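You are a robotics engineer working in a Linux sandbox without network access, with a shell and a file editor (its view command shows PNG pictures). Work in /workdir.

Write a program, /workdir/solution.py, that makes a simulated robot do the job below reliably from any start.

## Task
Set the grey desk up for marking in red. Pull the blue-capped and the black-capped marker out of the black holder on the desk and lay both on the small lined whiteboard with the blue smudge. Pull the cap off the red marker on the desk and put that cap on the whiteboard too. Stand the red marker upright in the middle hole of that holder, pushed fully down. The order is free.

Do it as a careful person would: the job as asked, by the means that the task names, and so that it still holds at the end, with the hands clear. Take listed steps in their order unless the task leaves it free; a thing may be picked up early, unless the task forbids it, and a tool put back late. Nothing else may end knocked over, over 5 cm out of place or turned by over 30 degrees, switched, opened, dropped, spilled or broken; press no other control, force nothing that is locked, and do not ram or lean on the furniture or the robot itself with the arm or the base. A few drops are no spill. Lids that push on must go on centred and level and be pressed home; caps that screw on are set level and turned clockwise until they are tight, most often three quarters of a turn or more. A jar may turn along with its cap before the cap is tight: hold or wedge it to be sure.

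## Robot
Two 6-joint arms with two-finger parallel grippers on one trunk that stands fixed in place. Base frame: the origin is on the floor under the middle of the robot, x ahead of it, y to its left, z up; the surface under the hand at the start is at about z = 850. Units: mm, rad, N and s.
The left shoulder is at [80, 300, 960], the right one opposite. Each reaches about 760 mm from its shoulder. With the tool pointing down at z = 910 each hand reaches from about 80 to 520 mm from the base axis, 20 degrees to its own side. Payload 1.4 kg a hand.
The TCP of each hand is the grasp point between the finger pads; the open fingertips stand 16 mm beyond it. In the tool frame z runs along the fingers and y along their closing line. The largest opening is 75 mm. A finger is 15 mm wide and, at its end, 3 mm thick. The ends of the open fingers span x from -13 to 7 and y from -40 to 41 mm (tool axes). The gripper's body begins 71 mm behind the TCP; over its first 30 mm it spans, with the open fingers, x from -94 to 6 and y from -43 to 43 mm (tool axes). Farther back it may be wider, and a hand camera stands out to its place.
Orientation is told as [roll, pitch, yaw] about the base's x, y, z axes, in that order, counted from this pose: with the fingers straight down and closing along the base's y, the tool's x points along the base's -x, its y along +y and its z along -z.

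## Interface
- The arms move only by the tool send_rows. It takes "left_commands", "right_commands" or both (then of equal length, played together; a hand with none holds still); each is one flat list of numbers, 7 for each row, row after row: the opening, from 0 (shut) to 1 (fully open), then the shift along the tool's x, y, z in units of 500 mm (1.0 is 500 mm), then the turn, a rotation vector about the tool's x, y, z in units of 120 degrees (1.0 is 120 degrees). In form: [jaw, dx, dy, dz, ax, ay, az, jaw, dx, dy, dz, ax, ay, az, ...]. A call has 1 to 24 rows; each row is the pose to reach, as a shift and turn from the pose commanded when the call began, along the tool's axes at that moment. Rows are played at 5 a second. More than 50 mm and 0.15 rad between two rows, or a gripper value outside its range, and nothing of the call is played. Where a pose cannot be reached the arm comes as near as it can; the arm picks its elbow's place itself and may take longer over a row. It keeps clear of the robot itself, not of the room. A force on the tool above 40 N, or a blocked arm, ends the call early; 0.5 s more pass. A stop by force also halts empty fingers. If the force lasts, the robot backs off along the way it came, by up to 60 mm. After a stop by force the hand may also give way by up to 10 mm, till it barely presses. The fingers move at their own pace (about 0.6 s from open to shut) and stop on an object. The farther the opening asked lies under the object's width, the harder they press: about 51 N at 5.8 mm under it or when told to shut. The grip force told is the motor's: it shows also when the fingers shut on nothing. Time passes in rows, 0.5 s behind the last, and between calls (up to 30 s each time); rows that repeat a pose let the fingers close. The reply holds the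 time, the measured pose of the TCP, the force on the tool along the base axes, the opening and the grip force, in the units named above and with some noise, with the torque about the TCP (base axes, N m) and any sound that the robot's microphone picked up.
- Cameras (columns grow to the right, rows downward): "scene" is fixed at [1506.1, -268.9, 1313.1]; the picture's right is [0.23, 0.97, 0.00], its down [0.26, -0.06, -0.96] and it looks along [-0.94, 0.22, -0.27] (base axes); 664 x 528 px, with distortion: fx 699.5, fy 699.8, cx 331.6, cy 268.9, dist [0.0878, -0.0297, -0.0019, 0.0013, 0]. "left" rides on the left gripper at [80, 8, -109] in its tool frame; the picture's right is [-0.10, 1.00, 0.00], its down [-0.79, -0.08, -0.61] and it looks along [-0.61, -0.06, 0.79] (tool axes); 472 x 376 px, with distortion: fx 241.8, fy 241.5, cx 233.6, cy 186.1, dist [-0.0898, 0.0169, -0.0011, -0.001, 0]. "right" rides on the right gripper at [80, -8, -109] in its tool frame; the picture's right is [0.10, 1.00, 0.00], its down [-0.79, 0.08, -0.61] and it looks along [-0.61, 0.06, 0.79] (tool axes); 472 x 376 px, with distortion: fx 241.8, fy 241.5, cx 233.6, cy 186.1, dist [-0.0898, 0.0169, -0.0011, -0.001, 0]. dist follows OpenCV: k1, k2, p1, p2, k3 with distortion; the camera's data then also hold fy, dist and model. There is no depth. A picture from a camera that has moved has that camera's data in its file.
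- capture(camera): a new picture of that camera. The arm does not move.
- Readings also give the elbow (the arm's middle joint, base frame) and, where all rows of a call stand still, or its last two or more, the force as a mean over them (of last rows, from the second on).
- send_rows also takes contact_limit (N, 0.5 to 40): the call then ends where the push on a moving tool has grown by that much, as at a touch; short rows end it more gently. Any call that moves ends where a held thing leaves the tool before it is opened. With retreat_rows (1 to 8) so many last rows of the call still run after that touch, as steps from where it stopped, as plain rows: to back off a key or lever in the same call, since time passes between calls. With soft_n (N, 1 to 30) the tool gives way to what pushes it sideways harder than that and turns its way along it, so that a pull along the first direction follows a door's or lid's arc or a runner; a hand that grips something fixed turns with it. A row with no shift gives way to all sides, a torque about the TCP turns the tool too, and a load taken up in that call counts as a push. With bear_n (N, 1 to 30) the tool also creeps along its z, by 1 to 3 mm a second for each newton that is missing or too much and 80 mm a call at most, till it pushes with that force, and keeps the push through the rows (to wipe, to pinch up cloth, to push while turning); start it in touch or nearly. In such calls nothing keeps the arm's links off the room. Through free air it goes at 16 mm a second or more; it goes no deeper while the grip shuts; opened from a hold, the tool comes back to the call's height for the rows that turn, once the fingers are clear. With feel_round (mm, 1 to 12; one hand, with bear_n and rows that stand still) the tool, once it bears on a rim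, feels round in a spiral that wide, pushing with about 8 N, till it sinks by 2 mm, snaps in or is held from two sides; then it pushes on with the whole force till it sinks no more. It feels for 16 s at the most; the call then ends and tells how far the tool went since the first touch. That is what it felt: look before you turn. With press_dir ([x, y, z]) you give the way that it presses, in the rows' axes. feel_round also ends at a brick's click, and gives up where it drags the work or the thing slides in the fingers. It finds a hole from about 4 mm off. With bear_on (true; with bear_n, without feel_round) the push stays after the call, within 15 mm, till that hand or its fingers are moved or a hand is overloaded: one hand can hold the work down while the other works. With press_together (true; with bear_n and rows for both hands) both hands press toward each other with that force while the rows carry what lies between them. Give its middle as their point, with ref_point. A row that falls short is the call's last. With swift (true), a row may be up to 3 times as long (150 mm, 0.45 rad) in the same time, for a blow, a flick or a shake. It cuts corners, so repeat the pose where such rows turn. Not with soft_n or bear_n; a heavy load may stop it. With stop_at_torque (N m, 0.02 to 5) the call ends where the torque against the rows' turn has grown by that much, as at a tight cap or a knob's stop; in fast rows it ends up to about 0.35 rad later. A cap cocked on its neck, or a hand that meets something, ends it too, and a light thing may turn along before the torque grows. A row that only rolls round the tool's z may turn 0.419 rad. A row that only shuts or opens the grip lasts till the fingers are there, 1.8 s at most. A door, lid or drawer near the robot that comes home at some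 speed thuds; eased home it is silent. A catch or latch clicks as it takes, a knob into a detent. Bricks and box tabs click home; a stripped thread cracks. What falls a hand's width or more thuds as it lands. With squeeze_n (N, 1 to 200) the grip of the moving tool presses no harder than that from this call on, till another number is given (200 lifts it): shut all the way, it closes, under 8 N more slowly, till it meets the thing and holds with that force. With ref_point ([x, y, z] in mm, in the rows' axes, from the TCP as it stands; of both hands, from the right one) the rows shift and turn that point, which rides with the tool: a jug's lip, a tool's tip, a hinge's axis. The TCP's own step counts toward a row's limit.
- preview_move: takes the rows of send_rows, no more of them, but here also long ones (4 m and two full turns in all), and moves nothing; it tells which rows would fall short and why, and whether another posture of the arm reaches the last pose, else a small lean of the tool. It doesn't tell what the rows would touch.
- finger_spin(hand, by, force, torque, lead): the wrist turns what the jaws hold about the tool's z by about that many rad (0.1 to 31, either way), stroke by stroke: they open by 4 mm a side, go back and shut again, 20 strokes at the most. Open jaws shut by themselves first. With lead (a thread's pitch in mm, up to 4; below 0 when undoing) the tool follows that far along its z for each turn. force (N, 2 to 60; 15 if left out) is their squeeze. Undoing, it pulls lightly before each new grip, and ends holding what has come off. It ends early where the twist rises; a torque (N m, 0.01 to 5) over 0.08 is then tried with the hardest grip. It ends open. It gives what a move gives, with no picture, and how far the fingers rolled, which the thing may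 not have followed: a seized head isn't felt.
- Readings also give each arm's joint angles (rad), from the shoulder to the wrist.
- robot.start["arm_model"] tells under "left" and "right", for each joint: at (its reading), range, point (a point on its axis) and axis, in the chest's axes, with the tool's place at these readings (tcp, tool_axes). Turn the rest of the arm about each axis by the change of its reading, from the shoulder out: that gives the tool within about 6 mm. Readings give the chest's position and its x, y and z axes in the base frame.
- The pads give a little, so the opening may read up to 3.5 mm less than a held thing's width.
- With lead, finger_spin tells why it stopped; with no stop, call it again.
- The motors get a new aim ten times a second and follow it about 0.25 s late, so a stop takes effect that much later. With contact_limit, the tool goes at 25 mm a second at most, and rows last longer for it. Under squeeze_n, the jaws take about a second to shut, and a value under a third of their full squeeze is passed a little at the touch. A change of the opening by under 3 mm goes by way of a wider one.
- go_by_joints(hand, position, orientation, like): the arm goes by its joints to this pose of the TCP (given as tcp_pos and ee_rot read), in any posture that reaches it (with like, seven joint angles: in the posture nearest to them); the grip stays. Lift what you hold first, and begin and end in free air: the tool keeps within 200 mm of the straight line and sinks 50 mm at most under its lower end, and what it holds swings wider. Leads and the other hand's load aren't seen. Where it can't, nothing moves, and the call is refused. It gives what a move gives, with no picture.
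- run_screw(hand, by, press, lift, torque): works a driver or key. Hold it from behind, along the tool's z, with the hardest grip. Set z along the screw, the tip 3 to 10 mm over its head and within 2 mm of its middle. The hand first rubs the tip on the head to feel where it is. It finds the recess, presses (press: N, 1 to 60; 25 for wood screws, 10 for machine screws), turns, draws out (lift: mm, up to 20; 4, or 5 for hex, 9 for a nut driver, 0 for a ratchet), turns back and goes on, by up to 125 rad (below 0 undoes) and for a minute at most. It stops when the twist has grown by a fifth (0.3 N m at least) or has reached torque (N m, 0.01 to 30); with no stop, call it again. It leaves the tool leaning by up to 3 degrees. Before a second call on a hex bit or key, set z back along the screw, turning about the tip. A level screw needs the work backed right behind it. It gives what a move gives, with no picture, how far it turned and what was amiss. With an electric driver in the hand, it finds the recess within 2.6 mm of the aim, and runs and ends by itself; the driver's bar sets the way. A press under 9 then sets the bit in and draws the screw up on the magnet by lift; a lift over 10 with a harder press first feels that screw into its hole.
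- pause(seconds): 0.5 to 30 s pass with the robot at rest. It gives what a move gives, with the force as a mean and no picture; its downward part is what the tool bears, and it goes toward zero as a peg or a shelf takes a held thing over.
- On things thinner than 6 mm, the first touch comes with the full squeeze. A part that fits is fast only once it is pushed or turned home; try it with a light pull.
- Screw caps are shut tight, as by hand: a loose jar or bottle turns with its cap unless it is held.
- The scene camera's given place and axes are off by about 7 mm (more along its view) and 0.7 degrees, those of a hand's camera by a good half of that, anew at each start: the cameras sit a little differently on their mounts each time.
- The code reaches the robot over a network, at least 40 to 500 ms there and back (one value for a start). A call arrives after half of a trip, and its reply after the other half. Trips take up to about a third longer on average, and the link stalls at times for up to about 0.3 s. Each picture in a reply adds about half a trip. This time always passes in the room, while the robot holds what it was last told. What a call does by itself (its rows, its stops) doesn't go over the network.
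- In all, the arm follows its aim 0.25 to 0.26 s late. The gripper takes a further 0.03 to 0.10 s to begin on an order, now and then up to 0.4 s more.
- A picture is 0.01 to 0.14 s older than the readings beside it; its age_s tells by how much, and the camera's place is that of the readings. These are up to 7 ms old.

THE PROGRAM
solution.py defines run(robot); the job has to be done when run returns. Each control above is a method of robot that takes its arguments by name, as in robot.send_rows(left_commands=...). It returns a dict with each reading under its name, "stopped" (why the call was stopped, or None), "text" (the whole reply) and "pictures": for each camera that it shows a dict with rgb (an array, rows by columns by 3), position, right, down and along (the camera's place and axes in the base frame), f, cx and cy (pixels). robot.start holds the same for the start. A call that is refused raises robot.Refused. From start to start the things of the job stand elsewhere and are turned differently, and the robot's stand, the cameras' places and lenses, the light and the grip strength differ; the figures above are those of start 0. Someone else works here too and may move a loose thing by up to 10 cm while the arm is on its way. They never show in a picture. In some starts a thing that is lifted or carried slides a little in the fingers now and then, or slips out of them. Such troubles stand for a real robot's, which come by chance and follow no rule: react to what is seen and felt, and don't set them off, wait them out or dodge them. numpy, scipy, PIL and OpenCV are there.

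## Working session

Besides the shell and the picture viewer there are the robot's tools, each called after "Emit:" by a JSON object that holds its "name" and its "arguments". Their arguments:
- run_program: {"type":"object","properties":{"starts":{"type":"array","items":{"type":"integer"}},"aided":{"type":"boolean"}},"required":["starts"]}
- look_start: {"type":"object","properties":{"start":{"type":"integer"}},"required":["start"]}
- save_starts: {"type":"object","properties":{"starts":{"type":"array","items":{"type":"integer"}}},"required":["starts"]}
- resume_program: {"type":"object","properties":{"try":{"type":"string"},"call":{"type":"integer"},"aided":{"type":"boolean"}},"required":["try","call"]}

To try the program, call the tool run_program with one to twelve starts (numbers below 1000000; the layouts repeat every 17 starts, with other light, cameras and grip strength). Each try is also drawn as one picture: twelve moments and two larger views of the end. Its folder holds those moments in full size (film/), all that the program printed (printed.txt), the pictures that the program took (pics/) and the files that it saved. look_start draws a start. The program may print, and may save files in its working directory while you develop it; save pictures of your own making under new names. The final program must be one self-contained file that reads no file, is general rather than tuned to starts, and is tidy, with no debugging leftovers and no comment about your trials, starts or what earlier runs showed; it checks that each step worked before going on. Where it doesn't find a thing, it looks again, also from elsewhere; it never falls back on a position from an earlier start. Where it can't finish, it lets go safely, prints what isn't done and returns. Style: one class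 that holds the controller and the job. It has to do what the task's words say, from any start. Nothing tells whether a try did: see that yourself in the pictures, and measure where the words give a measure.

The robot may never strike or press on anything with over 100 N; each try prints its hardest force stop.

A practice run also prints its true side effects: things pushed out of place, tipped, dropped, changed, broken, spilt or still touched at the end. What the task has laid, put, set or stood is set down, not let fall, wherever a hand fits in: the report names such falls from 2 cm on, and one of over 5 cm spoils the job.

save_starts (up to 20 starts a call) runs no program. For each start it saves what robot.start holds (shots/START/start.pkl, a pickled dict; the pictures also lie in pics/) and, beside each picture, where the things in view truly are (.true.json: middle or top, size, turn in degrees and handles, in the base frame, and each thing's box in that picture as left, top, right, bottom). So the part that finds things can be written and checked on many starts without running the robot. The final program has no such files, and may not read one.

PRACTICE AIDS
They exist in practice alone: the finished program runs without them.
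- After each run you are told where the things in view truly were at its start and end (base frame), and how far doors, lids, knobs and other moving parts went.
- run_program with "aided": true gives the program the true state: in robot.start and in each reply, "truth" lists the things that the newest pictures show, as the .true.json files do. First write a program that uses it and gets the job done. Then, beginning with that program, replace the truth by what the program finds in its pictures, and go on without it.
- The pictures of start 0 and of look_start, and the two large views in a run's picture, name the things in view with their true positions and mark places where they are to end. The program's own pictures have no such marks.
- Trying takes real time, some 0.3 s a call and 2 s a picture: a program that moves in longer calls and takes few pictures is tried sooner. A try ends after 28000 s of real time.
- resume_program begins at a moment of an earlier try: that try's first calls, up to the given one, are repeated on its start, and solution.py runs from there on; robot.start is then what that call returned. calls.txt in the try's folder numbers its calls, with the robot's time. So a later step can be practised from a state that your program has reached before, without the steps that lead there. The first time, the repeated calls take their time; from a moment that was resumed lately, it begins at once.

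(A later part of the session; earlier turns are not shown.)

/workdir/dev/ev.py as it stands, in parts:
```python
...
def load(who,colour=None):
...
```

Emit:
{"name": "run_program", "arguments": {"starts": [221,222,223,226,227,228,230,231,232,235], "aided": true}}

```text
start 221: the program ran to its end; ended at 1104 s after 756 calls; force stops 0; side effects: desk holder tipped; desk holder was pushed out of place; picture: runs/022_start221/film.png
truly, at the start (base frame, mm): blue marker middle [600.0, -43.0, 948.0], turned -90.0 degrees; lap whiteboard middle [463.0, 185.0, 852.0], turned -92.0 degrees; black marker middle [600.0, -120.0, 948.0], turned -50.0 degrees; red marker middle [519.0, -134.0, 856.0], turned 0.0 degrees; lap whiteboard top [463.0, 185.0, 855.0], turned -92.0 degrees; desk marker holder second hole top [600.0, -81.0, 882.0], turned -90.0 degrees; marker cap middle [519.0, -78.0, 857.0], turned 0.0 degrees; marker cap middle [600.0, -120.0, 1004.0], turned -50.0 degrees; desk marker holder middle [600.0, -70.0, 881.0], turned -90.0 degrees; marker cap middle [600.0, -43.0, 1004.0], turned -90.0 degrees; board cleaner spray middle [720.0, 505.0, 962.0], turned 60.0 degrees; board eraser middle [710.0, 65.0, 865.0], turned -6.0 degrees
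truly, at the end (base frame, mm): blue marker middle [460.0, 216.0, 861.0], turned -13.0 degrees; lap whiteboard middle [458.0, 224.0, 852.0], turned -84.0 degrees; black marker middle [402.0, 152.0, 861.0], turned -178.0 degrees; red marker middle [426.0, -64.0, 855.0], turned 29.0 degrees; lap whiteboard top [458.0, 224.0, 855.0], turned -84.0 degrees; desk marker holder second hole top [610.0, 21.0, 880.0], turned -132.0 degrees; marker cap middle [473.0, 271.0, 862.0], turned -13.0 degrees; marker cap middle [403.0, 208.0, 862.0], turned -179.0 degrees; marker cap middle [512.0, 205.0, 862.0], turned 179.0 degrees; desk marker holder middle [618.0, 29.0, 880.0], turned -132.0 degrees; pendant reset key middle [752.0, -534.0, 897.0], slid to -0.0 (shut 0.0, open 2.0); board eraser middle [758.0, 64.0, 865.0], turned -5.0 degrees; teach pendant middle [799.0, -513.0, 881.0], turned -89.0 degrees
truly, parts that move: board cleaner spray trigger turns from 0 (shut) to 20 (open) degrees: -0 at the start, -0 to -0 on the way, -0 at the end; pendant reset key slides from 0 (shut) to 2 (open) mm: -0 at the start, -0 to -0 on the way, -0 at the end; laptop space bar slides from 0 (shut) to 2 (open) mm: -0 at the start, -0 to -0 on the way, -0 at the end
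   FAULT [63] black pull steer 0 0.1
   FAULT [103] red pick steer 0 0.6
Could not pull the cap off red: red slipped out of the fingers.
   !! [136] heard: pop
Could not stand red in the middle hole: the red marker does not go into the hole.
Could not stand red in the middle hole: the red marker does not go into the hole.
Could not stand red in the middle hole: the red marker does not go into the hole.
Could not stand red in the middle hole: the red marker does not go into the hole.
Could not stand red in the middle hole: the red marker does not go into the hole.
Could not stand red in the middle hole: the red marker does not go into the hole.
Could not stand red in the middle hole: the red marker does not go into the hole.
Could not stand red in the middle hole: the red marker does not go into the hole.
Could not stand red in the middle hole: the red marker does not go into the hole.
Could not stand red in the middle hole: the red marker does not go into the hole.
Could not stand red in the middle hole: the red marker does not go into the hole.
Could not stand red in the middle hole: the red marker does not go into the hole.
Not done: stand red in the middle hole; check the desk.
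calls 757 pictures 229 real s 1906 cpu 142

start 222: the program ran to its end; ended at 246 s after 187 calls; force stops 0; side effects: none; picture: runs/022_start222/film.png
truly, at the start (base frame, mm): blue marker middle [600.0, -93.0, 948.0], turned -90.0 degrees; lap whiteboard middle [468.0, 86.0, 852.0], turned 2.0 degrees; black marker middle [600.0, -170.0, 948.0], turned -50.0 degrees; red marker middle [519.0, -184.0, 856.0], turned 0.0 degrees; lap whiteboard top [468.0, 86.0, 855.0], turned 2.0 degrees; desk marker holder second hole top [600.0, -131.0, 882.0], turned -90.0 degrees; marker cap middle [519.0, -128.0, 857.0], turned 0.0 degrees; marker cap middle [600.0, -170.0, 1004.0], turned -50.0 degrees; desk marker holder middle [600.0, -120.0, 881.0], turned -90.0 degrees; marker cap middle [600.0, -93.0, 1004.0], turned -90.0 degrees; board cleaner spray middle [720.0, 455.0, 962.0], turned 60.0 degrees; board eraser middle [710.0, 15.0, 865.0], turned -6.0 degrees
truly, at the end (base frame, mm): blue marker middle [447.0, 75.0, 861.0], turned -28.0 degrees; lap whiteboard middle [468.0, 86.0, 852.0], turned 2.0 degrees; black marker middle [526.0, 84.0, 861.0], turned 153.0 degrees; red marker middle [601.0, -130.0, 948.0], turned -44.0 degrees; lap whiteboard top [468.0, 86.0, 855.0], turned 2.0 degrees; desk marker holder second hole top [600.0, -131.0, 882.0], turned -90.0 degrees; marker cap middle [474.0, 124.0, 862.0], turned -28.0 degrees; marker cap middle [388.0, 125.0, 862.0], turned -118.0 degrees; desk marker holder middle [600.0, -120.0, 881.0], turned -90.0 degrees; marker cap middle [500.0, 34.0, 862.0], turned 153.0 degrees; board cleaner spray middle [720.0, 455.0, 962.0], turned 60.0 degrees; board eraser middle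 [710.0, 15.0, 865.0], turned -6.0 degrees; used paper cup middle [825.0, 460.0, 906.0], turned -90.0 degrees; pendant reset key middle [752.0, -584.0, 897.0], slid to -0.0 (shut 0.0, open 2.0)
truly, parts that move: board cleaner spray trigger turns from 0 (shut) to 20 (open) degrees: -0 at the start, -0 to -0 on the way, -0 at the end; laptop space bar slides from 0 (shut) to 2 (open) mm: -0 at the start, -0 to -0 on the way, -0 at the end; pendant reset key slides from 0 (shut) to 2 (open) mm: -0 at the start, -0 to -0 on the way, -0 at the end
   !! [104] heard: pop
   FAULT [106] open red park 0 0.5
   !! [106] heard: thud
Could not lay cap on the whiteboard: red slipped out of the fingers.
The desk is set up.
calls 188 pictures 71 real s 494 cpu 37

start 223: the program ran to its end; ended at 1760 s after 900 calls; force stops 0; side effects: desk holder tipped; desk holder was pushed out of place; desk marker red is still touched; picture: runs/022_start223/film.png
truly, at the start (base frame, mm): blue marker middle [550.0, -43.0, 948.0], turned -90.0 degrees; lap whiteboard middle [442.0, 252.0, 852.0], turned 2.0 degrees; black marker middle [550.0, -120.0, 948.0], turned -50.0 degrees; red marker middle [469.0, -134.0, 856.0], turned 0.0 degrees; lap whiteboard top [442.0, 252.0, 855.0], turned 2.0 degrees; desk marker holder second hole top [550.0, -81.0, 882.0], turned -90.0 degrees; marker cap middle [469.0, -78.0, 857.0], turned 0.0 degrees; marker cap middle [550.0, -120.0, 1004.0], turned -50.0 degrees; desk marker holder middle [550.0, -70.0, 881.0], turned -90.0 degrees; marker cap middle [550.0, -43.0, 1004.0], turned -90.0 degrees; board cleaner spray trigger middle [655.0, 478.0, 1030.0], turned to -0.0 degrees (shut 0.0, open 20.0); board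 eraser middle [660.0, 65.0, 865.0], turned -6.0 degrees; board cleaner spray middle [670.0, 505.0, 962.0], turned 60.0 degrees; pendant reset key middle [702.0, -534.0, 897.0], slid to -0.0 (shut 0.0, open 2.0); teach pendant middle [749.0, -513.0, 881.0], turned -89.0 degrees; used paper cup middle [775.0, 510.0, 906.0], turned -90.0 degrees
truly, at the end (base frame, mm): blue marker middle [389.0, 193.0, 874.0], turned -33.0 degrees; lap whiteboard middle [441.0, 253.0, 852.0], turned 2.0 degrees; black marker middle [365.0, 253.0, 861.0], turned -33.0 degrees; red marker middle [383.0, 93.0, 980.0], turned -151.0 degrees; lap whiteboard top [441.0, 253.0, 855.0], turned 2.0 degrees; desk marker holder second hole top [383.0, 100.0, 883.0], turned -22.0 degrees; desk marker holder middle [372.0, 104.0, 883.0], turned -22.0 degrees; marker cap middle [416.0, 242.0, 865.0], turned -38.0 degrees; marker cap middle [393.0, 302.0, 862.0], turned -33.0 degrees; marker cap middle [479.0, 230.0, 862.0], turned 130.0 degrees; board eraser middle [660.0, 65.0, 865.0], turned -6.0 degrees; board cleaner spray trigger middle [655.0, 478.0, 1030.0], turned to -0.0 degrees (shut 0.0, open 20.0); mug middle [805.0, 50.0, 897.0], turned 110.0 degrees
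truly, parts that move: board cleaner spray trigger turns from 0 (shut) to 20 (open) degrees: -0 at the start, -0 to -0 on the way, -0 at the end; pendant reset key slides from 0 (shut) to 2 (open) mm: -0 at the start, -0 to -0 on the way, -0 at the end; laptop space bar slides from 0 (shut) to 2 (open) mm: -0 at the start, -0 to -0 on the way, -0 at the end; pendant teach switch turns from 0 (shut) to 70 (open) degrees: 0 at the start, 0 to 0 on the way, 0 at the end
   FAULT [34] blue pull steer 0 0.95
Could not lay black on the whiteboard: the holder was not found.
Could not lay black on the whiteboard: black is not where it was seen.
Could not lay black on the whiteboard: no free hand reaches black.
   !! [152] heard: pop
   FAULT [154] open red park 0 0.3
Could not lay cap on the whiteboard: red slipped out of the fingers.
Could not stand red in the middle hole: red is not where it was seen.
Could not stand red in the middle hole: the red marker does not go into the hole.
Could not stand red in the middle hole: the red marker does not go into the hole.
Could not stand red in the middle hole: the red marker does not go into the hole.
Could not stand red in the middle hole: the red marker does not go into the hole.
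Could not stand red in the middle hole: the red marker does not go into the hole.
Could not stand red in the middle hole: the red marker does not go into the hole.
Could not stand red in the middle hole: the red marker does not go into the hole.
Could not stand red in the middle hole: the red marker does not go into the hole.
Could not stand red in the middle hole: the red marker does not go into the hole.
Traceback (most recent call last):
  File "solution.py", line 1492, in run
    try: p.D = DeskSetter(p); p.D.run()
                              ~~~~~~~^^
  File "solution.py", line 1409, in run
    self.attempt(name, step)
    ~~~~~~~~~~~~^^^^^^^^^^^^
  File "solution.py", line 1386, in attempt
    step()
    ~~~~^^
  File "solution.py", line 1307, in stand_red
    self.steer('right', stood_off(seat, 0, height), step=3)
    ~~~~~~~~~~^^^^^^^^^^^^^^^^^^^^^^^^^^^^^^^^^^^^^^^^^^^^^
  File "solution.py", line 676, in steer
    self.follow(hand, path, loaded)
    ~~~~~~~~~~~^^^^^^^^^^^^^^^^^^^^
  File "solution.py", line 645, in follow
    self.play({hand: self.spaced(hand, [motors.aim] + aims, 45, 0.14)})
    ~~~~~~~~~^^^^^^^^^^^^^^^^^^^^^^^^^^^^^^^^^^^^^^^^^^^^^^^^^^^^^^^^^^
  File "solution.py", line 613, in play
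    self.take_reading(self.robot.send_rows(**commands))
                      ~~~~~~~~~~~~~~~~~~~~^^^^^^^^^^^^
  File "solution.py", line 1481, in call
    if len(s.log) > 900: raise SystemError('too many calls')
                         ^^^^^^^^^^^^^^^^^^^^^^^^^^^^^^^^^^^
SystemError: too many calls

calls 901 pictures 288 real s 3008 cpu 201

start 226: the program ran to its end; ended at 1086 s after 503 calls; force stops 0; side effects: none; picture: runs/022_start226/film.png
truly, at the start (base frame, mm): blue marker middle [550.0, -43.0, 948.0], turned -90.0 degrees; lap whiteboard middle [471.0, 255.0, 852.0], turned 176.0 degrees; black marker middle [550.0, -120.0, 948.0], turned -50.0 degrees; red marker middle [469.0, -134.0, 856.0], turned 0.0 degrees; lap whiteboard top [471.0, 255.0, 855.0], turned 176.0 degrees; desk marker holder second hole top [550.0, -81.0, 882.0], turned -90.0 degrees; marker cap middle [469.0, -78.0, 857.0], turned 0.0 degrees; marker cap middle [550.0, -120.0, 1004.0], turned -50.0 degrees; desk marker holder middle [550.0, -70.0, 881.0], turned -90.0 degrees; marker cap middle [550.0, -43.0, 1004.0], turned -90.0 degrees; board cleaner spray middle [670.0, 505.0, 962.0], turned 60.0 degrees; board eraser middle [660.0, 65.0, 865.0], turned -6.0 degrees; pendant reset key middle [702.0, -534.0, 897.0], slid to -0.0 (shut 0.0, open 2.0); teach pendant middle [749.0, -513.0, 881.0], turned -89.0 degrees; used paper cup middle [775.0, 510.0, 906.0], turned -90.0 degrees
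truly, at the end (base frame, mm): blue marker middle [475.0, 254.0, 861.0], turned 80.0 degrees; lap whiteboard middle [471.0, 255.0, 852.0], turned 176.0 degrees; black marker middle [379.0, 265.0, 861.0], turned -178.0 degrees; red marker middle [487.0, 29.0, 855.0], turned -64.0 degrees; lap whiteboard top [471.0, 255.0, 855.0], turned 176.0 degrees; desk marker holder second hole top [550.0, -81.0, 882.0], turned -90.0 degrees; marker cap middle [380.0, 209.0, 862.0], turned -178.0 degrees; marker cap middle [531.0, 244.0, 862.0], turned 80.0 degrees; desk marker holder middle [550.0, -70.0, 881.0], turned -90.0 degrees; board cleaner spray trigger middle [655.0, 478.0, 1030.0], turned to -0.0 degrees (shut 0.0, open 20.0); board cleaner spray middle [670.0, 505.0, 962.0], turned 60.0 degrees; board eraser middle [665.0, 67.0, 865.0], turned -6.0 degrees; pendant reset key middle [702.0, -534.0, 897.0], slid to -0.0 (shut 0.0, open 2.0); teach pendant middle [749.0, -513.0, 881.0], turned -89.0 degrees; used paper cup middle [775.0, 510.0, 906.0], turned -90.0 degrees
truly, parts that move: pendant reset key slides from 0 (shut) to 2 (open) mm: -0 at the start, -0 to -0 on the way, -0 at the end; board cleaner spray trigger turns from 0 (shut) to 20 (open) degrees: -0 at the start, -0 to -0 on the way, -0 at the end; laptop space bar slides from 0 (shut) to 2 (open) mm: -0 at the start, -0 to -0 on the way, -0 at the end; pendant teach switch turns from 0 (shut) to 70 (open) degrees: 0 at the start, 0 to 0 on the way, 0 at the end
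   FAULT [42] blue lay travel 0 0.2
   !! [42] heard: thud
Could not lay blue on the whiteboard: blue slipped out of the fingers.
   !! [152] heard: pop, thud
   !! [152] stopped in row 16 (right hand): the held thing left the tool; the commanded pose is now the measured one
Could not pull the cap off red: red slipped out of the fingers.
   !! [154] stopped in row 1 (right hand): the held thing left the tool; the commanded pose is now the measured one
Could not back off: a move ended early (stopped in row 1 (right hand): the held thing left the tool; the commanded pose is now the measured one).
Could not pull the cap off red: red was not found.
Could not pull the cap off red: red was not found.
Could not pull the cap off red: red was not found.
Could not pull the cap off red: red was not found.
Could not pull the cap off red: red was not found.
Could not pull the cap off red: red was not found.
Could not pull the cap off red: red was not found.
Could not pull the cap off red: red was not found.
Could not pull the cap off red: red was not found.
Could not pull the cap off red: red was not found.
Could not pull the cap off red: red was not found.
Not done: pull the cap off red; lay cap on the whiteboard; stand red in the middle hole; check the desk.
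calls 504 pictures 196 real s 1592 cpu 242

start 227: the program ran to its end; ended at 494 s after 294 calls; force stops 0; side effects: none; picture: runs/022_start227/film.png
truly, at the start (base frame, mm): blue marker middle [550.0, -43.0, 948.0], turned -90.0 degrees; lap whiteboard middle [465.0, 188.0, 852.0], turned -93.0 degrees; black marker middle [550.0, -120.0, 948.0], turned -50.0 degrees; red marker middle [469.0, -134.0, 856.0], turned 0.0 degrees; lap whiteboard top [465.0, 188.0, 855.0], turned -93.0 degrees; desk marker holder second hole top [550.0, -81.0, 882.0], turned -90.0 degrees; marker cap middle [469.0, -78.0, 857.0], turned 0.0 degrees; marker cap middle [550.0, -120.0, 1004.0], turned -50.0 degrees; desk marker holder middle [550.0, -70.0, 881.0], turned -90.0 degrees; marker cap middle [550.0, -43.0, 1004.0], turned -90.0 degrees; board cleaner spray middle [670.0, 505.0, 962.0], turned 60.0 degrees; board eraser middle [660.0, 65.0, 865.0], turned -6.0 degrees; pendant reset key middle [702.0, -534.0, 897.0], slid to -0.0 (shut 0.0, open 2.0); teach pendant middle [749.0, -513.0, 881.0], turned -89.0 degrees; used paper cup middle [775.0, 510.0, 906.0], turned -90.0 degrees
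truly, at the end (base frame, mm): blue marker middle [440.0, 228.0, 861.0], turned -159.0 degrees; lap whiteboard middle [466.0, 190.0, 852.0], turned -93.0 degrees; black marker middle [513.0, 198.0, 861.0], turned 3.0 degrees; red marker middle [551.0, -82.0, 948.0], turned 48.0 degrees; lap whiteboard top [466.0, 190.0, 855.0], turned -93.0 degrees; desk marker holder second hole top [550.0, -82.0, 882.0], turned -90.0 degrees; marker cap middle [513.0, 254.0, 862.0], turned 3.0 degrees; marker cap middle [460.0, 176.0, 862.0], turned -159.0 degrees; marker cap middle [463.0, 108.0, 862.0], turned 137.0 degrees; desk marker holder middle [550.0, -70.0, 881.0], turned -90.0 degrees; board cleaner spray middle [670.0, 505.0, 962.0], turned 60.0 degrees; board eraser middle [667.0, 68.0, 865.0], turned -7.0 degrees; pendant reset key middle [702.0, -534.0, 897.0], slid to -0.0 (shut 0.0, open 2.0); teach pendant middle [749.0, -513.0, 881.0], turned -89.0 degrees; used paper cup middle [775.0, 510.0, 906.0], turned -90.0 degrees
truly, parts that move: pendant reset key slides from 0 (shut) to 2 (open) mm: -0 at the start, -0 to -0 on the way, -0 at the end; board cleaner spray trigger turns from 0 (shut) to 20 (open) degrees: -0 at the start, -0 to -0 on the way, -0 at the end; laptop space bar slides from 0 (shut) to 2 (open) mm: -0 at the start, -0 to -0 on the way, -0 at the end
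   !! [111] heard: pop
   FAULT [116] cap lay travel 0 0.2
   !! [116] heard: thud
Could not lay cap on the whiteboard: cap slipped out of the fingers.
   FAULT [161] open red stand_red steer 0 0.2
Could not stand red in the middle hole: red slipped out of the fingers.
Could not stand red in the middle hole: the fingers missed red (gap 0 mm).
The desk is set up.
calls 295 pictures 103 real s 855 cpu 71

start 228: the program ran to its end; ended at 202 s after 149 calls; force stops 0; side effects: none; picture: runs/022_start228/film.png
truly, at the start (base frame, mm): blue marker middle [550.0, -43.0, 948.0], turned -90.0 degrees; lap whiteboard middle [438.0, 208.0, 852.0], turned -104.0 degrees; black marker middle [550.0, -120.0, 948.0], turned -50.0 degrees; red marker middle [469.0, -134.0, 856.0], turned 0.0 degrees; lap whiteboard top [438.0, 208.0, 855.0], turned -104.0 degrees; desk marker holder second hole top [550.0, -81.0, 882.0], turned -90.0 degrees; marker cap middle [469.0, -78.0, 857.0], turned 0.0 degrees; marker cap middle [550.0, -120.0, 1004.0], turned -50.0 degrees; desk marker holder middle [550.0, -70.0, 881.0], turned -90.0 degrees; marker cap middle [550.0, -43.0, 1004.0], turned -90.0 degrees; board cleaner spray middle [670.0, 505.0, 962.0], turned 60.0 degrees; board eraser middle [660.0, 65.0, 865.0], turned -6.0 degrees; pendant reset key middle [702.0, -534.0, 897.0], slid to -0.0 (shut 0.0, open 2.0); teach pendant middle [749.0, -513.0, 881.0], turned -89.0 degrees; used paper cup middle [775.0, 510.0, 906.0], turned -90.0 degrees
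truly, at the end (base frame, mm): blue marker middle [438.0, 202.0, 861.0], turned -19.0 degrees; lap whiteboard middle [437.0, 208.0, 852.0], turned -104.0 degrees; black marker middle [401.0, 227.0, 861.0], turned -18.0 degrees; red marker middle [550.0, -81.0, 948.0], turned -109.0 degrees; lap whiteboard top [437.0, 208.0, 855.0], turned -104.0 degrees; desk marker holder second hole top [550.0, -82.0, 882.0], turned -90.0 degrees; marker cap middle [420.0, 280.0, 862.0], turned -18.0 degrees; marker cap middle [456.0, 255.0, 862.0], turned -19.0 degrees; marker cap middle [478.0, 165.0, 862.0], turned 160.0 degrees; desk marker holder middle [550.0, -70.0, 881.0], turned -90.0 degrees; board cleaner spray trigger middle [655.0, 478.0, 1030.0], turned to -0.0 degrees (shut 0.0, open 20.0); board cleaner spray middle [670.0, 505.0, 962.0], turned 60.0 degrees; board eraser middle [660.0, 65.0, 865.0], turned -6.0 degrees; pendant reset key middle [702.0, -534.0, 897.0], slid to -0.0 (shut 0.0, open 2.0); used paper cup middle [775.0, 510.0, 906.0], turned -90.0 degrees; teach pendant middle [749.0, -513.0, 881.0], turned -89.0 degrees
truly, parts that move: pendant reset key slides from 0 (shut) to 2 (open) mm: -0 at the start, -0 to -0 on the way, -0 at the end; board cleaner spray trigger turns from 0 (shut) to 20 (open) degrees: -0 at the start, -0 to -0 on the way, -0 at the end; laptop space bar slides from 0 (shut) to 2 (open) mm: -0 at the start, -0 to -0 on the way, -0 at the end
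   !! [108] heard: pop
   FAULT [132] open red stand_red steer 0 0.9
Could not stand red in the middle hole: red slipped out of the fingers.
The desk is set up.
calls 150 pictures 61 real s 404 cpu 28

start 230: the program ran to its end; ended at 337 s after 212 calls; force stops 0; side effects: desk marker black/cap was dropped, not set down; picture: runs/022_start230/film.png
truly, at the start (base frame, mm): blue marker middle [550.0, -43.0, 948.0], turned -90.0 degrees; lap whiteboard middle [458.0, 159.0, 852.0], turned -90.0 degrees; black marker middle [550.0, -120.0, 948.0], turned -50.0 degrees; red marker middle [469.0, -134.0, 856.0], turned 0.0 degrees; lap whiteboard top [458.0, 159.0, 855.0], turned -90.0 degrees; desk marker holder second hole top [550.0, -81.0, 882.0], turned -90.0 degrees; marker cap middle [469.0, -78.0, 857.0], turned 0.0 degrees; marker cap middle [550.0, -120.0, 1004.0], turned -50.0 degrees; desk marker holder middle [550.0, -70.0, 881.0], turned -90.0 degrees; marker cap middle [550.0, -43.0, 1004.0], turned -90.0 degrees; board cleaner spray middle [670.0, 505.0, 962.0], turned 60.0 degrees; board eraser middle [660.0, 65.0, 865.0], turned -6.0 degrees; pendant reset key middle [702.0, -534.0, 897.0], slid to -0.0 (shut 0.0, open 2.0); teach pendant middle [749.0, -513.0, 881.0], turned -89.0 degrees; used paper cup middle [775.0, 510.0, 906.0], turned -90.0 degrees
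truly, at the end (base frame, mm): blue marker middle [461.0, 152.0, 861.0], turned -9.0 degrees; lap whiteboard middle [457.0, 159.0, 852.0], turned -90.0 degrees; black marker middle [417.0, 177.0, 861.0], turned 171.0 degrees; red marker middle [553.0, -79.0, 948.0], turned -134.0 degrees; lap whiteboard top [457.0, 159.0, 855.0], turned -90.0 degrees; desk marker holder second hole top [551.0, -81.0, 882.0], turned -90.0 degrees; marker cap middle [470.0, 207.0, 862.0], turned -9.0 degrees; marker cap middle [522.0, 231.0, 862.0], turned 1.0 degrees; marker cap middle [408.0, 122.0, 862.0], turned 170.0 degrees; desk marker holder middle [551.0, -69.0, 881.0], turned -90.0 degrees; board cleaner spray middle [670.0, 505.0, 962.0], turned 60.0 degrees; board eraser middle [660.0, 65.0, 865.0], turned -6.0 degrees; pendant reset key middle [702.0, -534.0, 897.0], slid to -0.0 (shut 0.0, open 2.0); teach pendant middle [749.0, -513.0, 881.0], turned -89.0 degrees; used paper cup middle [775.0, 510.0, 906.0], turned -90.0 degrees
truly, parts that move: pendant reset key slides from 0 (shut) to 2 (open) mm: -0 at the start, -0 to -0 on the way, -0 at the end; board cleaner spray trigger turns from 0 (shut) to 20 (open) degrees: -0 at the start, -0 to -0 on the way, -0 at the end; laptop space bar slides from 0 (shut) to 2 (open) mm: -0 at the start, -0 to -0 on the way, -0 at the end
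   FAULT [65] black pull steer 0 0.7
   !! [68] heard: thud
   !! [68] stopped in row 12 (left hand): the held thing left the tool; the commanded pose is now the measured one
Could not lay black on the whiteboard: black slipped out of the fingers.
   FAULT [126] red uncap travel 0 0.15
Could not pull the cap off red: red slipped out of the fingers.
   !! [161] heard: pop
The desk is set up.
calls 213 pictures 78 real s 626 cpu 53

start 231: the program ran to its end; ended at 303 s after 213 calls; force stops 0; side effects: none; picture: runs/022_start231/film.png
truly, at the start (base frame, mm): blue marker middle [600.0, -93.0, 948.0], turned -90.0 degrees; lap whiteboard middle [472.0, 159.0, 852.0], turned 108.0 degrees; black marker middle [600.0, -170.0, 948.0], turned -50.0 degrees; red marker middle [519.0, -184.0, 856.0], turned 0.0 degrees; lap whiteboard top [472.0, 159.0, 855.0], turned 108.0 degrees; desk marker holder second hole top [600.0, -131.0, 882.0], turned -90.0 degrees; marker cap middle [519.0, -128.0, 857.0], turned 0.0 degrees; marker cap middle [600.0, -170.0, 1004.0], turned -50.0 degrees; desk marker holder middle [600.0, -120.0, 881.0], turned -90.0 degrees; marker cap middle [600.0, -93.0, 1004.0], turned -90.0 degrees; board cleaner spray middle [720.0, 455.0, 962.0], turned 60.0 degrees; board eraser middle [710.0, 15.0, 865.0], turned -6.0 degrees
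truly, at the end (base frame, mm): blue marker middle [493.0, 164.0, 861.0], turned 149.0 degrees; lap whiteboard middle [472.0, 159.0, 852.0], turned 109.0 degrees; black marker middle [448.0, 204.0, 861.0], turned -27.0 degrees; red marker middle [602.0, -131.0, 948.0], turned -48.0 degrees; lap whiteboard top [472.0, 159.0, 855.0], turned 109.0 degrees; desk marker holder second hole top [600.0, -131.0, 882.0], turned -90.0 degrees; marker cap middle [476.0, 253.0, 862.0], turned -27.0 degrees; marker cap middle [464.0, 116.0, 862.0], turned 149.0 degrees; marker cap middle [524.0, 128.0, 862.0], turned 172.0 degrees; desk marker holder middle [600.0, -119.0, 881.0], turned -90.0 degrees; board cleaner spray middle [720.0, 455.0, 962.0], turned 60.0 degrees; board eraser middle [710.0, 15.0, 865.0], turned -6.0 degrees; used paper cup middle [825.0, 460.0, 906.0], turned -90.0 degrees; pendant reset key middle [752.0, -584.0, 897.0], slid to -0.0 (shut 0.0, open 2.0)
truly, parts that move: board cleaner spray trigger turns from 0 (shut) to 20 (open) degrees: -0 at the start, -0 to -0 on the way, -0 at the end; pendant reset key slides from 0 (shut) to 2 (open) mm: -0 at the start, -0 to -0 on the way, -0 at the end; laptop space bar slides from 0 (shut) to 2 (open) mm: -0 at the start, -0 to -0 on the way, -0 at the end
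   FAULT [34] blue pull steer 0 0.4
   !! [106] heard: pop
   FAULT [108] open red park 0 0.7
Could not lay cap on the whiteboard: red slipped out of the fingers.
The desk is set up.
calls 214 pictures 77 real s 600 cpu 43

start 232: the program ran to its end; ended at 738 s after 411 calls; force stops 0; side effects: desk marker black was dropped, not set down; black marker was let fall 6 cm into its place; picture: runs/022_start232/film.png
truly, at the start (base frame, mm): blue marker middle [600.0, -43.0, 948.0], turned -90.0 degrees; lap whiteboard middle [470.0, 229.0, 852.0], turned 94.0 degrees; black marker middle [600.0, -120.0, 948.0], turned -50.0 degrees; red marker middle [519.0, -134.0, 856.0], turned 0.0 degrees; lap whiteboard top [470.0, 229.0, 855.0], turned 94.0 degrees; desk marker holder second hole top [600.0, -81.0, 882.0], turned -90.0 degrees; marker cap middle [519.0, -78.0, 857.0], turned 0.0 degrees; marker cap middle [600.0, -120.0, 1004.0], turned -50.0 degrees; desk marker holder middle [600.0, -70.0, 881.0], turned -90.0 degrees; marker cap middle [600.0, -43.0, 1004.0], turned -90.0 degrees; board cleaner spray middle [720.0, 505.0, 962.0], turned 60.0 degrees; board eraser middle [710.0, 65.0, 865.0], turned -6.0 degrees; pendant reset key middle [752.0, -534.0, 897.0], slid to -0.0 (shut 0.0, open 2.0)
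truly, at the end (base frame, mm): blue marker middle [470.0, 234.0, 861.0], turned 171.0 degrees; lap whiteboard middle [470.0, 229.0, 852.0], turned 94.0 degrees; black marker middle [620.0, 41.0, 856.0], turned 83.0 degrees; red marker middle [602.0, -81.0, 948.0], turned -135.0 degrees; lap whiteboard top [470.0, 229.0, 855.0], turned 94.0 degrees; desk marker holder second hole top [601.0, -81.0, 882.0], turned -90.0 degrees; marker cap middle [419.0, 283.0, 862.0], turned 141.0 degrees; marker cap middle [461.0, 179.0, 862.0], turned 171.0 degrees; desk marker holder middle [601.0, -70.0, 881.0], turned -90.0 degrees; marker cap middle [676.0, 37.0, 857.0], turned 84.0 degrees; board eraser middle [710.0, 65.0, 865.0], turned -6.0 degrees; pendant reset key middle [752.0, -534.0, 897.0], slid to -0.0 (shut 0.0, open 2.0); teach pendant middle [799.0, -513.0, 881.0], turned -89.0 degrees
truly, parts that move: pendant reset key slides from 0 (shut) to 2 (open) mm: -0 at the start, -0 to -0 on the way, -0 at the end; board cleaner spray trigger turns from 0 (shut) to 20 (open) degrees: -0 at the start, -0 to -0 on the way, -0 at the end; laptop space bar slides from 0 (shut) to 2 (open) mm: -0 at the start, -0 to -0 on the way, -0 at the end; pendant teach switch turns from 0 (shut) to 70 (open) degrees: 0 at the start, 0 to 0 on the way, 0 at the end
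   FAULT [65] black lay travel 0 0.35
   !! [65] heard: thud
Could not lay black on the whiteboard: black slipped out of the fingers.
Could not lay black on the whiteboard: black was not found.
Could not lay black on the whiteboard: black is not where it was seen.
   !! [136] heard: pop
   FAULT [156] open red stand_red travel 0 0.7
   !! [156] heard: thud
Could not stand red in the middle hole: red slipped out of the fingers.
Could not stand red in the middle hole: red is not where it was seen.
Could not lay black on the whiteboard: black is not where it was seen.
Could not lay black on the whiteboard: black is not where it was seen.
Could not lay black on the whiteboard: black is not where it was seen.
Could not lay black on the whiteboard: black is not where it was seen.
Could not lay black on the whiteboard: black is not where it was seen.
Could not lay black on the whiteboard: black is not where it was seen.
Could not lay black on the whiteboard: black is not where it was seen.
Could not lay black on the whiteboard: black is not where it was seen.
Could not lay black on the whiteboard: black is not where it was seen.
Not done: lay black on the whiteboard; check the desk.
calls 412 pictures 155 real s 1269 cpu 189

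start 235: the program ran to its end; ended at 1118 s after 494 calls; force stops 0; side effects: desk marker blue was dropped, not set down; blue marker was let fall 15 cm into its place; picture: runs/022_start235/film.png
truly, at the start (base frame, mm): blue marker middle [650.0, -43.0, 948.0], turned -90.0 degrees; lap whiteboard middle [543.0, 171.0, 852.0], turned -87.0 degrees; black marker middle [650.0, -120.0, 948.0], turned -50.0 degrees; red marker middle [569.0, -134.0, 856.0], turned 0.0 degrees; lap whiteboard top [543.0, 171.0, 855.0], turned -87.0 degrees; desk marker holder second hole top [650.0, -81.0, 882.0], turned -90.0 degrees; marker cap middle [569.0, -78.0, 857.0], turned 0.0 degrees; marker cap middle [650.0, -120.0, 1004.0], turned -50.0 degrees; desk marker holder middle [650.0, -70.0, 881.0], turned -90.0 degrees; marker cap middle [650.0, -43.0, 1004.0], turned -90.0 degrees; board cleaner spray middle [770.0, 505.0, 962.0], turned 60.0 degrees; board eraser middle [760.0, 65.0, 865.0], turned -6.0 degrees
truly, at the end (base frame, mm): blue marker middle [679.0, 7.0, 856.0], turned 91.0 degrees; lap whiteboard middle [543.0, 171.0, 852.0], turned -87.0 degrees; black marker middle [515.0, 176.0, 861.0], turned -17.0 degrees; red marker middle [652.0, -80.0, 948.0], turned 87.0 degrees; lap whiteboard top [543.0, 171.0, 855.0], turned -87.0 degrees; desk marker holder second hole top [650.0, -81.0, 882.0], turned -90.0 degrees; marker cap middle [483.0, 243.0, 862.0], turned 180.0 degrees; marker cap middle [534.0, 229.0, 862.0], turned -17.0 degrees; desk marker holder middle [650.0, -70.0, 881.0], turned -90.0 degrees; board cleaner spray middle [770.0, 505.0, 962.0], turned 60.0 degrees; board eraser middle [760.0, 65.0, 865.0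], turned -6.0 degrees; marker cap middle [735.0, 8.0, 857.0], turned 91.0 degrees; pendant reset key middle [802.0, -534.0, 897.0], slid to -0.0 (shut 0.0, open 2.0)
truly, parts that move: board cleaner spray trigger turns from 0 (shut) to 20 (open) degrees: -0 at the start, -0 to -0 on the way, -0 at the end; pendant reset key slides from 0 (shut) to 2 (open) mm: -0 at the start, -0 to -0 on the way, -0 at the end; laptop space bar slides from 0 (shut) to 2 (open) mm: -0 at the start, -0 to -0 on the way, -0 at the end
   FAULT [39] blue lay travel 0 0.1
   !! [39] heard: thud
Could not lay blue on the whiteboard: blue slipped out of the fingers.
Could not lay blue on the whiteboard: blue was not found.
Could not lay blue on the whiteboard: blue was not found.
   FAULT [146] red uncap travel 0 0.8
   !! [146] heard: thud
Could not pull the cap off red: red slipped out of the fingers.
   !! [206] heard: pop
Could not lay blue on the whiteboard: blue was not found.
Could not lay blue on the whiteboard: blue was not found.
Could not lay blue on the whiteboard: blue was not found.
Could not lay blue on the whiteboard: blue was not found.
Could not lay blue on the whiteboard: blue was not found.
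Could not lay blue on the whiteboard: blue was not found.
Could not lay blue on the whiteboard: blue was not found.
Could not lay blue on the whiteboard: blue was not found.
Could not lay blue on the whiteboard: blue was not found.
Not done: lay blue on the whiteboard; check the desk.
calls 495 pictures 212 real s 1852 cpu 396
```

```bash
cd /workdir/runs; echo ---221; awk '/FAULT \[63\]/{f=1} f' 022_start221/debug.txt | cut -c1-190 | head -150 | grep -n "T desk\|T lap\|FAULT\|=====\|Could\|holder 0\|sight\|entered\|T black\|T board" | head -60
```

```text
---221
1:   FAULT [63] black pull steer 0 0.1
2:        T black marker [575.0, -103.0, 965.0] yaw -67.0 tilt 14
3:        T desk marker holder [592.0, -63.0, 881.0] yaw -95.0 tilt 0
9:        T lap whiteboard [458.0, 224.0, 852.0] yaw -84.0 tilt 0
10:        T black marker [409.0, 147.0, 878.0] yaw -101.0 tilt 75
11:        T desk marker holder [618.0, 29.0, 880.0] yaw -132.0 tilt 90
16:        T black marker [407.0, 151.0, 865.0] yaw -33.0 tilt 86
18:        T black marker [407.0, 151.0, 863.0] yaw -19.0 tilt 87
20:        T black marker [406.0, 151.0, 861.0] yaw -7.0 tilt 89
24:        T black marker [403.0, 152.0, 861.0] yaw -178.0 tilt 89
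26:[75] ===== pull the cap off red
27:[76] holder 0.00 [604.18 -82.11 912.  ] 1.05
28:[76] holder 0.37 [598.7   23.63 912.5 ] -42.92
31:[79] holder 0.42 [605.46  23.77 915.27] -41.27
34:[83] holder 0.39 [614.67  17.97 912.21] -40.25
37:[86] holder 0.54 [603.9   21.83 915.41] -41.08
38:[87] holder 0.37 [598.86  23.6  912.57] -42.90
53:   FAULT [103] red pick steer 0 0.6
55:Could not pull the cap off red: red slipped out of the fingers.
57:[105] ===== pull the cap off red
58:[106] holder 0.37 [598.61  23.66 912.46] -42.89
59:[106] holder 0.37 [598.56  23.67 912.43] -42.90
60:[107] holder 0.37 [600.54  23.15 913.41] -43.01
98:[137] ===== lay cap on the whiteboard
126:[155] ===== stand red in the middle hole
128:[157] holder 0.38 [599.52  23.43 912.89] -42.95
129:[157] holder 0.38 [599.27  23.5  912.76] -42.93
135:[162] holder 0.37 [597.59  23.92 911.94] -42.91
136:[163] holder 0.41 [616.81  16.21 909.41] -40.21
137:[163] sight 2 [1.   0.99] 0.76 tail [-7.49 -1.49 37.98] axis [0.04 0.03 1.  ] c66 [ -4.92   0.64 103.89]
140:[165] holder 0.37 [600.39  23.18 913.33] -42.99
141:[166] holder 0.40 [616.75  16.29 909.49] -40.07
142:[166] sight 2 [1.   0.99] 0.61 tail [ 0.39  2.27 16.19] axis [-0.01  0.01  1.  ] c66 [-0.56  2.75 82.18]
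```

```bash
cd /workdir/runs && echo ---226; awk '/\[13[0-9]\] ===== pull|\[1[0-2][0-9]\] ===== pull/{f=1} f' 022_start226/debug.txt | cut -c1-190 | grep -v "steer" | head -60; python3 - <<'E'
import pickle, numpy as np
L=pickle.load(open('022_start226/log.pkl','rb'))
for i in range(149,158):
    n,k,o=L[i]
    if 'left_finger_gap' in o: print(i,n,list(k),o['t'],o['left_finger_gap'],o['left_tcp_pos'],o['right_finger_gap'],o['right_grip_force'],o['right_tcp_pos'],o['stopped'])
    else: print(i,n,k)
E
```

```text
---226
[119] ===== pull the cap off red
[120] holder 0.86 [558.23 -84.22 908.25] 0.00
[121] holder 0.78 [554.16 -83.52 906.03] -3.27
[121] standing red [-38.5   0.   38.5]
[122] travel left [440. 300. 980.] err [-0.68  1.84  1.76] route 0 32.92 179.11
[124] travel right [ 412.62 -110.19 1025.27] err [ 1.39  0.37 -2.97] route 0 98.05 111.54
[125] lying red 0.99 0.81 [ 475.5  -130.02  855.91] [-0.02  1.    0.02] 0 False
[125] lying red 0.00 0.00 [ 566.44 -103.11  918.5 ] [-0.85  0.52  0.  ] 0 True
[127] travel right [ 467.85 -114.14  908.91] err [-1.98  0.48  1.32] route 0 35.32 40.62
[128] close_in red 1.00 0.74 [ 471.06 -126.82  855.83] [-0.01  1.    0.03] skew [ 0.17  0.01 -0.  ]
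[130] close_in red 1.00 0.49 [ 471.79 -129.36  856.43] [ 0.    1.   -0.01] skew [2.46 0.78 0.28]
        T red marker [463.0, -134.0, 856.0] yaw -1.0 tilt 89
        T red marker [462.0, -128.0, 888.0] yaw -2.0 tilt 89
[139] grip red 0.97 0.67 0.66 [-0.53 -0.2  11.74] [-0.96  0.   -0.29] was [ 2.9   0.   10.78] [-0.97 -0.   -0.26] slid [-0.51 -0.36 11.86] [-0.96  0.   -0.3 ]
        T red marker [443.0, 0.0, 1075.0] yaw -86.0 tilt 2
[141] travel right [ 445.92  -10.62 1082.92] err [-1.38  0.53  2.32] route 51 28.65 44.75
[142] grip red 0.93 0.61 0.60 [-0.91  0.05 12.57] [-0.96 -0.   -0.28] was [-0.53 -0.   11.74] [-0.96  0.   -0.29] slid [-0.98 -0.21 12.77] [-0.96 -0.01 -0.28]
[143] travel left [ 404.54   97.68 1109.21] err [ 0.82 -0.72  0.8 ] route 0 97.95 69.91
[144] close_in red 1.00 0.77 [ 446.69   -2.59 1080.41] [-0.01  0.05  1.  ] skew [-0.31 -0.11 -0.06]
[146] close_in red 0.84 0.67 [ 448.75   -1.71 1080.64] [-0.    0.05  1.  ] skew [ 0.   -0.53 -1.33]
[148] close_in red 0.84 0.41 [ 447.49   -2.15 1080.9 ] [0.01 0.06 1.  ] skew [ 0.36 -0.83 -0.66]
   !! [152] heard: pop, thud
   !! [152] stopped in row 16 (right hand): the held thing left the tool; the commanded pose is now the measured one
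        T red marker [486.0, 33.0, 855.0] yaw -60.0 tilt 90
        T marker cap [440.0, 3.0, 1217.0] yaw -88.0 tilt 15
Could not pull the cap off red: red slipped out of the fingers.
   !! [154] stopped in row 1 (right hand): the held thing left the tool; the commanded pose is now the measured one
Could not back off: a move ended early (stopped in row 1 (right hand): the held thing left the tool; the commanded pose is now the measured one).
[156] ===== pull the cap off red
[157] grip red 0.69 0.21 0.23 [52.82  0.2  10.63] [-1.    0.01 -0.09] was [52.8   0.   10.62] [-1.   -0.   -0.09] slid [40.1  -0.33  9.14] [-0.99 -0.01 -0.14]
[158] travel right [ 440. -300.  980.] err [0.56 0.96 1.55] route 0 97.49 58.07
[159] grip red 0.69 0.23 0.25 [52.77  0.16 10.65] [-1.    0.   -0.09] was [52.8   0.   10.62] [-1.   -0.   -0.09] slid [40.16 -0.33  8.99] [-0.99 -0.01 -0.14]
        T marker cap [453.0, -42.0, 922.0] yaw -40.0 tilt 91
        T marker cap [445.0, -34.0, 892.0] yaw -30.0 tilt 90
[161] travel left [445.33 -32.82 897.25] err [ 1.04 -0.02  0.69] route 0 24.58 58.34
[162] grip red 0.70 0.28 0.51 [40.14  0.5   5.95] [-0.86  0.01 -0.51] was [52.8   0.   10.62] [-1.   -0.   -0.09] slid [40.14  0.5   5.95] [-0.86  0.01 -0.51]
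        T marker cap [432.0, -27.0, 887.0] yaw -49.0 tilt 105
[163] travel left [436.46 -23.81 895.68] err [-1.46 -0.05 -3.71] route 29 11.66 56.06
[164] grip red 0.71 0.42 0.41 [40.22  0.56  6.24] [-0.87  0.01 -0.5 ] was [40.14  0.    5.95] [-0.86  0.   -0.51] slid [43.31  0.5   6.9 ] [-0.85  0.01 -0.53]
        T marker cap [433.0, -27.0, 871.0] yaw -49.0 tilt 105
        T marker cap [433.0, -27.0, 866.0] yaw -49.0 tilt 105
        T marker cap [433.0, -27.0, 864.0] yaw -48.0 tilt 106
        T red marker [487.0, 29.0, 855.0] yaw -64.0 tilt 90
        T marker cap [434.0, -28.0, 857.0] yaw -23.0 tilt 90
[171] holder 0.86 [557.69 -84.09 907.95] 0.02
[172] holder 0.86 [557.97 -84.19 908.12] -0.12
[172] standing red [-38.5   0.   38.5]
[173] travel left [440. 300. 980.] err [-0.76  0.34  0.62] route 0 28.01 65.21
[175] travel right [ 348.04  -94.82 1044.1 ] err [ 1.02 -0.74 -1.92] route 0 96.84 122.69
[176] lying red 0.79 0.24 [439.29  20.89 859.25] [ 0.02 -1.   -0.  ] 0 False
[176] lying red 0.52 0.10 [546.94  -2.56 917.88] [ 1.  -0.1  0. ] 0 True
[176] holder 0.81 [552.81 -81.09 913.92] -1.90
[176] standing red 0.00 [  0.   0. -30.] -0.10 [  5.89 -22.48  -0.  ] [-38.5  38.5]
[177] travel right [ 440. -300.  980.] err [0.73 1.57 3.29] route 0 97.49 122.15
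[179] travel left [ 342.74    3.05 1034.35] err [-0.16 -0.43 -0.5 ] route 0 97.34 164.19
[180] lying red 0.82 0.37 [509.01  13.98 850.97] [ 0.81  0.59 -0.04] 0 False
[180] lying red 0.00 0.00 [ 565.9  -102.98  918.5 ] [-0.85  0.52  0.  ] 0 True
[180] holder 0.92 [550.54 -85.73 913.44] -0.81
[180] standing red 0.00 [  0.   0. -30.] -0.10 [  5.89 -22.48  -0.  ] [-38.5  38.5]
[181] travel left [440. 300. 980.] err [-0.06 -0.04  0.66] route 0 97.49 163.20
149 send_rows ['left_commands'] 214.6 36.6 [434.6, 9.1, 1139.0] 9.0 56.6 [439.0, -15.3, 1084.6] None
150 send_rows ['left_commands'] 215.4 36.6 [435.1, 8.7, 1141.3] 9.0 56.6 [439.0, -15.3, 1084.6] None
151 send_rows ['left_commands'] 216.6 12.2 [435.2, 8.7, 1141.0] 9.0 56.8 [439.0, -15.4, 1084.6] None
152 send_rows ['left_commands', 'right_commands'] 220.9 12.2 [429.8, 11.8, 1226.2] 0.0 41.3 [420.4, -26.3, 1012.1] stopped in row 16 (right hand): the held thing left the tool; the commanded pose is now the measured one
153 capture {'camera': 'left'}
154 send_rows ['left_commands'] 222.0 12.2 [429.7, 11.8, 1226.8] 0.0 41.4 [420.3, -26.1, 1012.1] stopped in row 1 (right hand): the held thing left the tool; the commanded pose is now the measured one
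155 send_rows ['right_commands'] 223.1 12.2 [429.7, 11.8, 1226.7] 35.0 0.1 [420.2, -26.0, 1012.1] None
156 send_rows ['right_commands'] 224.9 12.2 [429.6, 11.7, 1226.7] 35.0 0.0 [407.3, -69.4, 1044.3] None
157 capture {'camera': 'left'}
```

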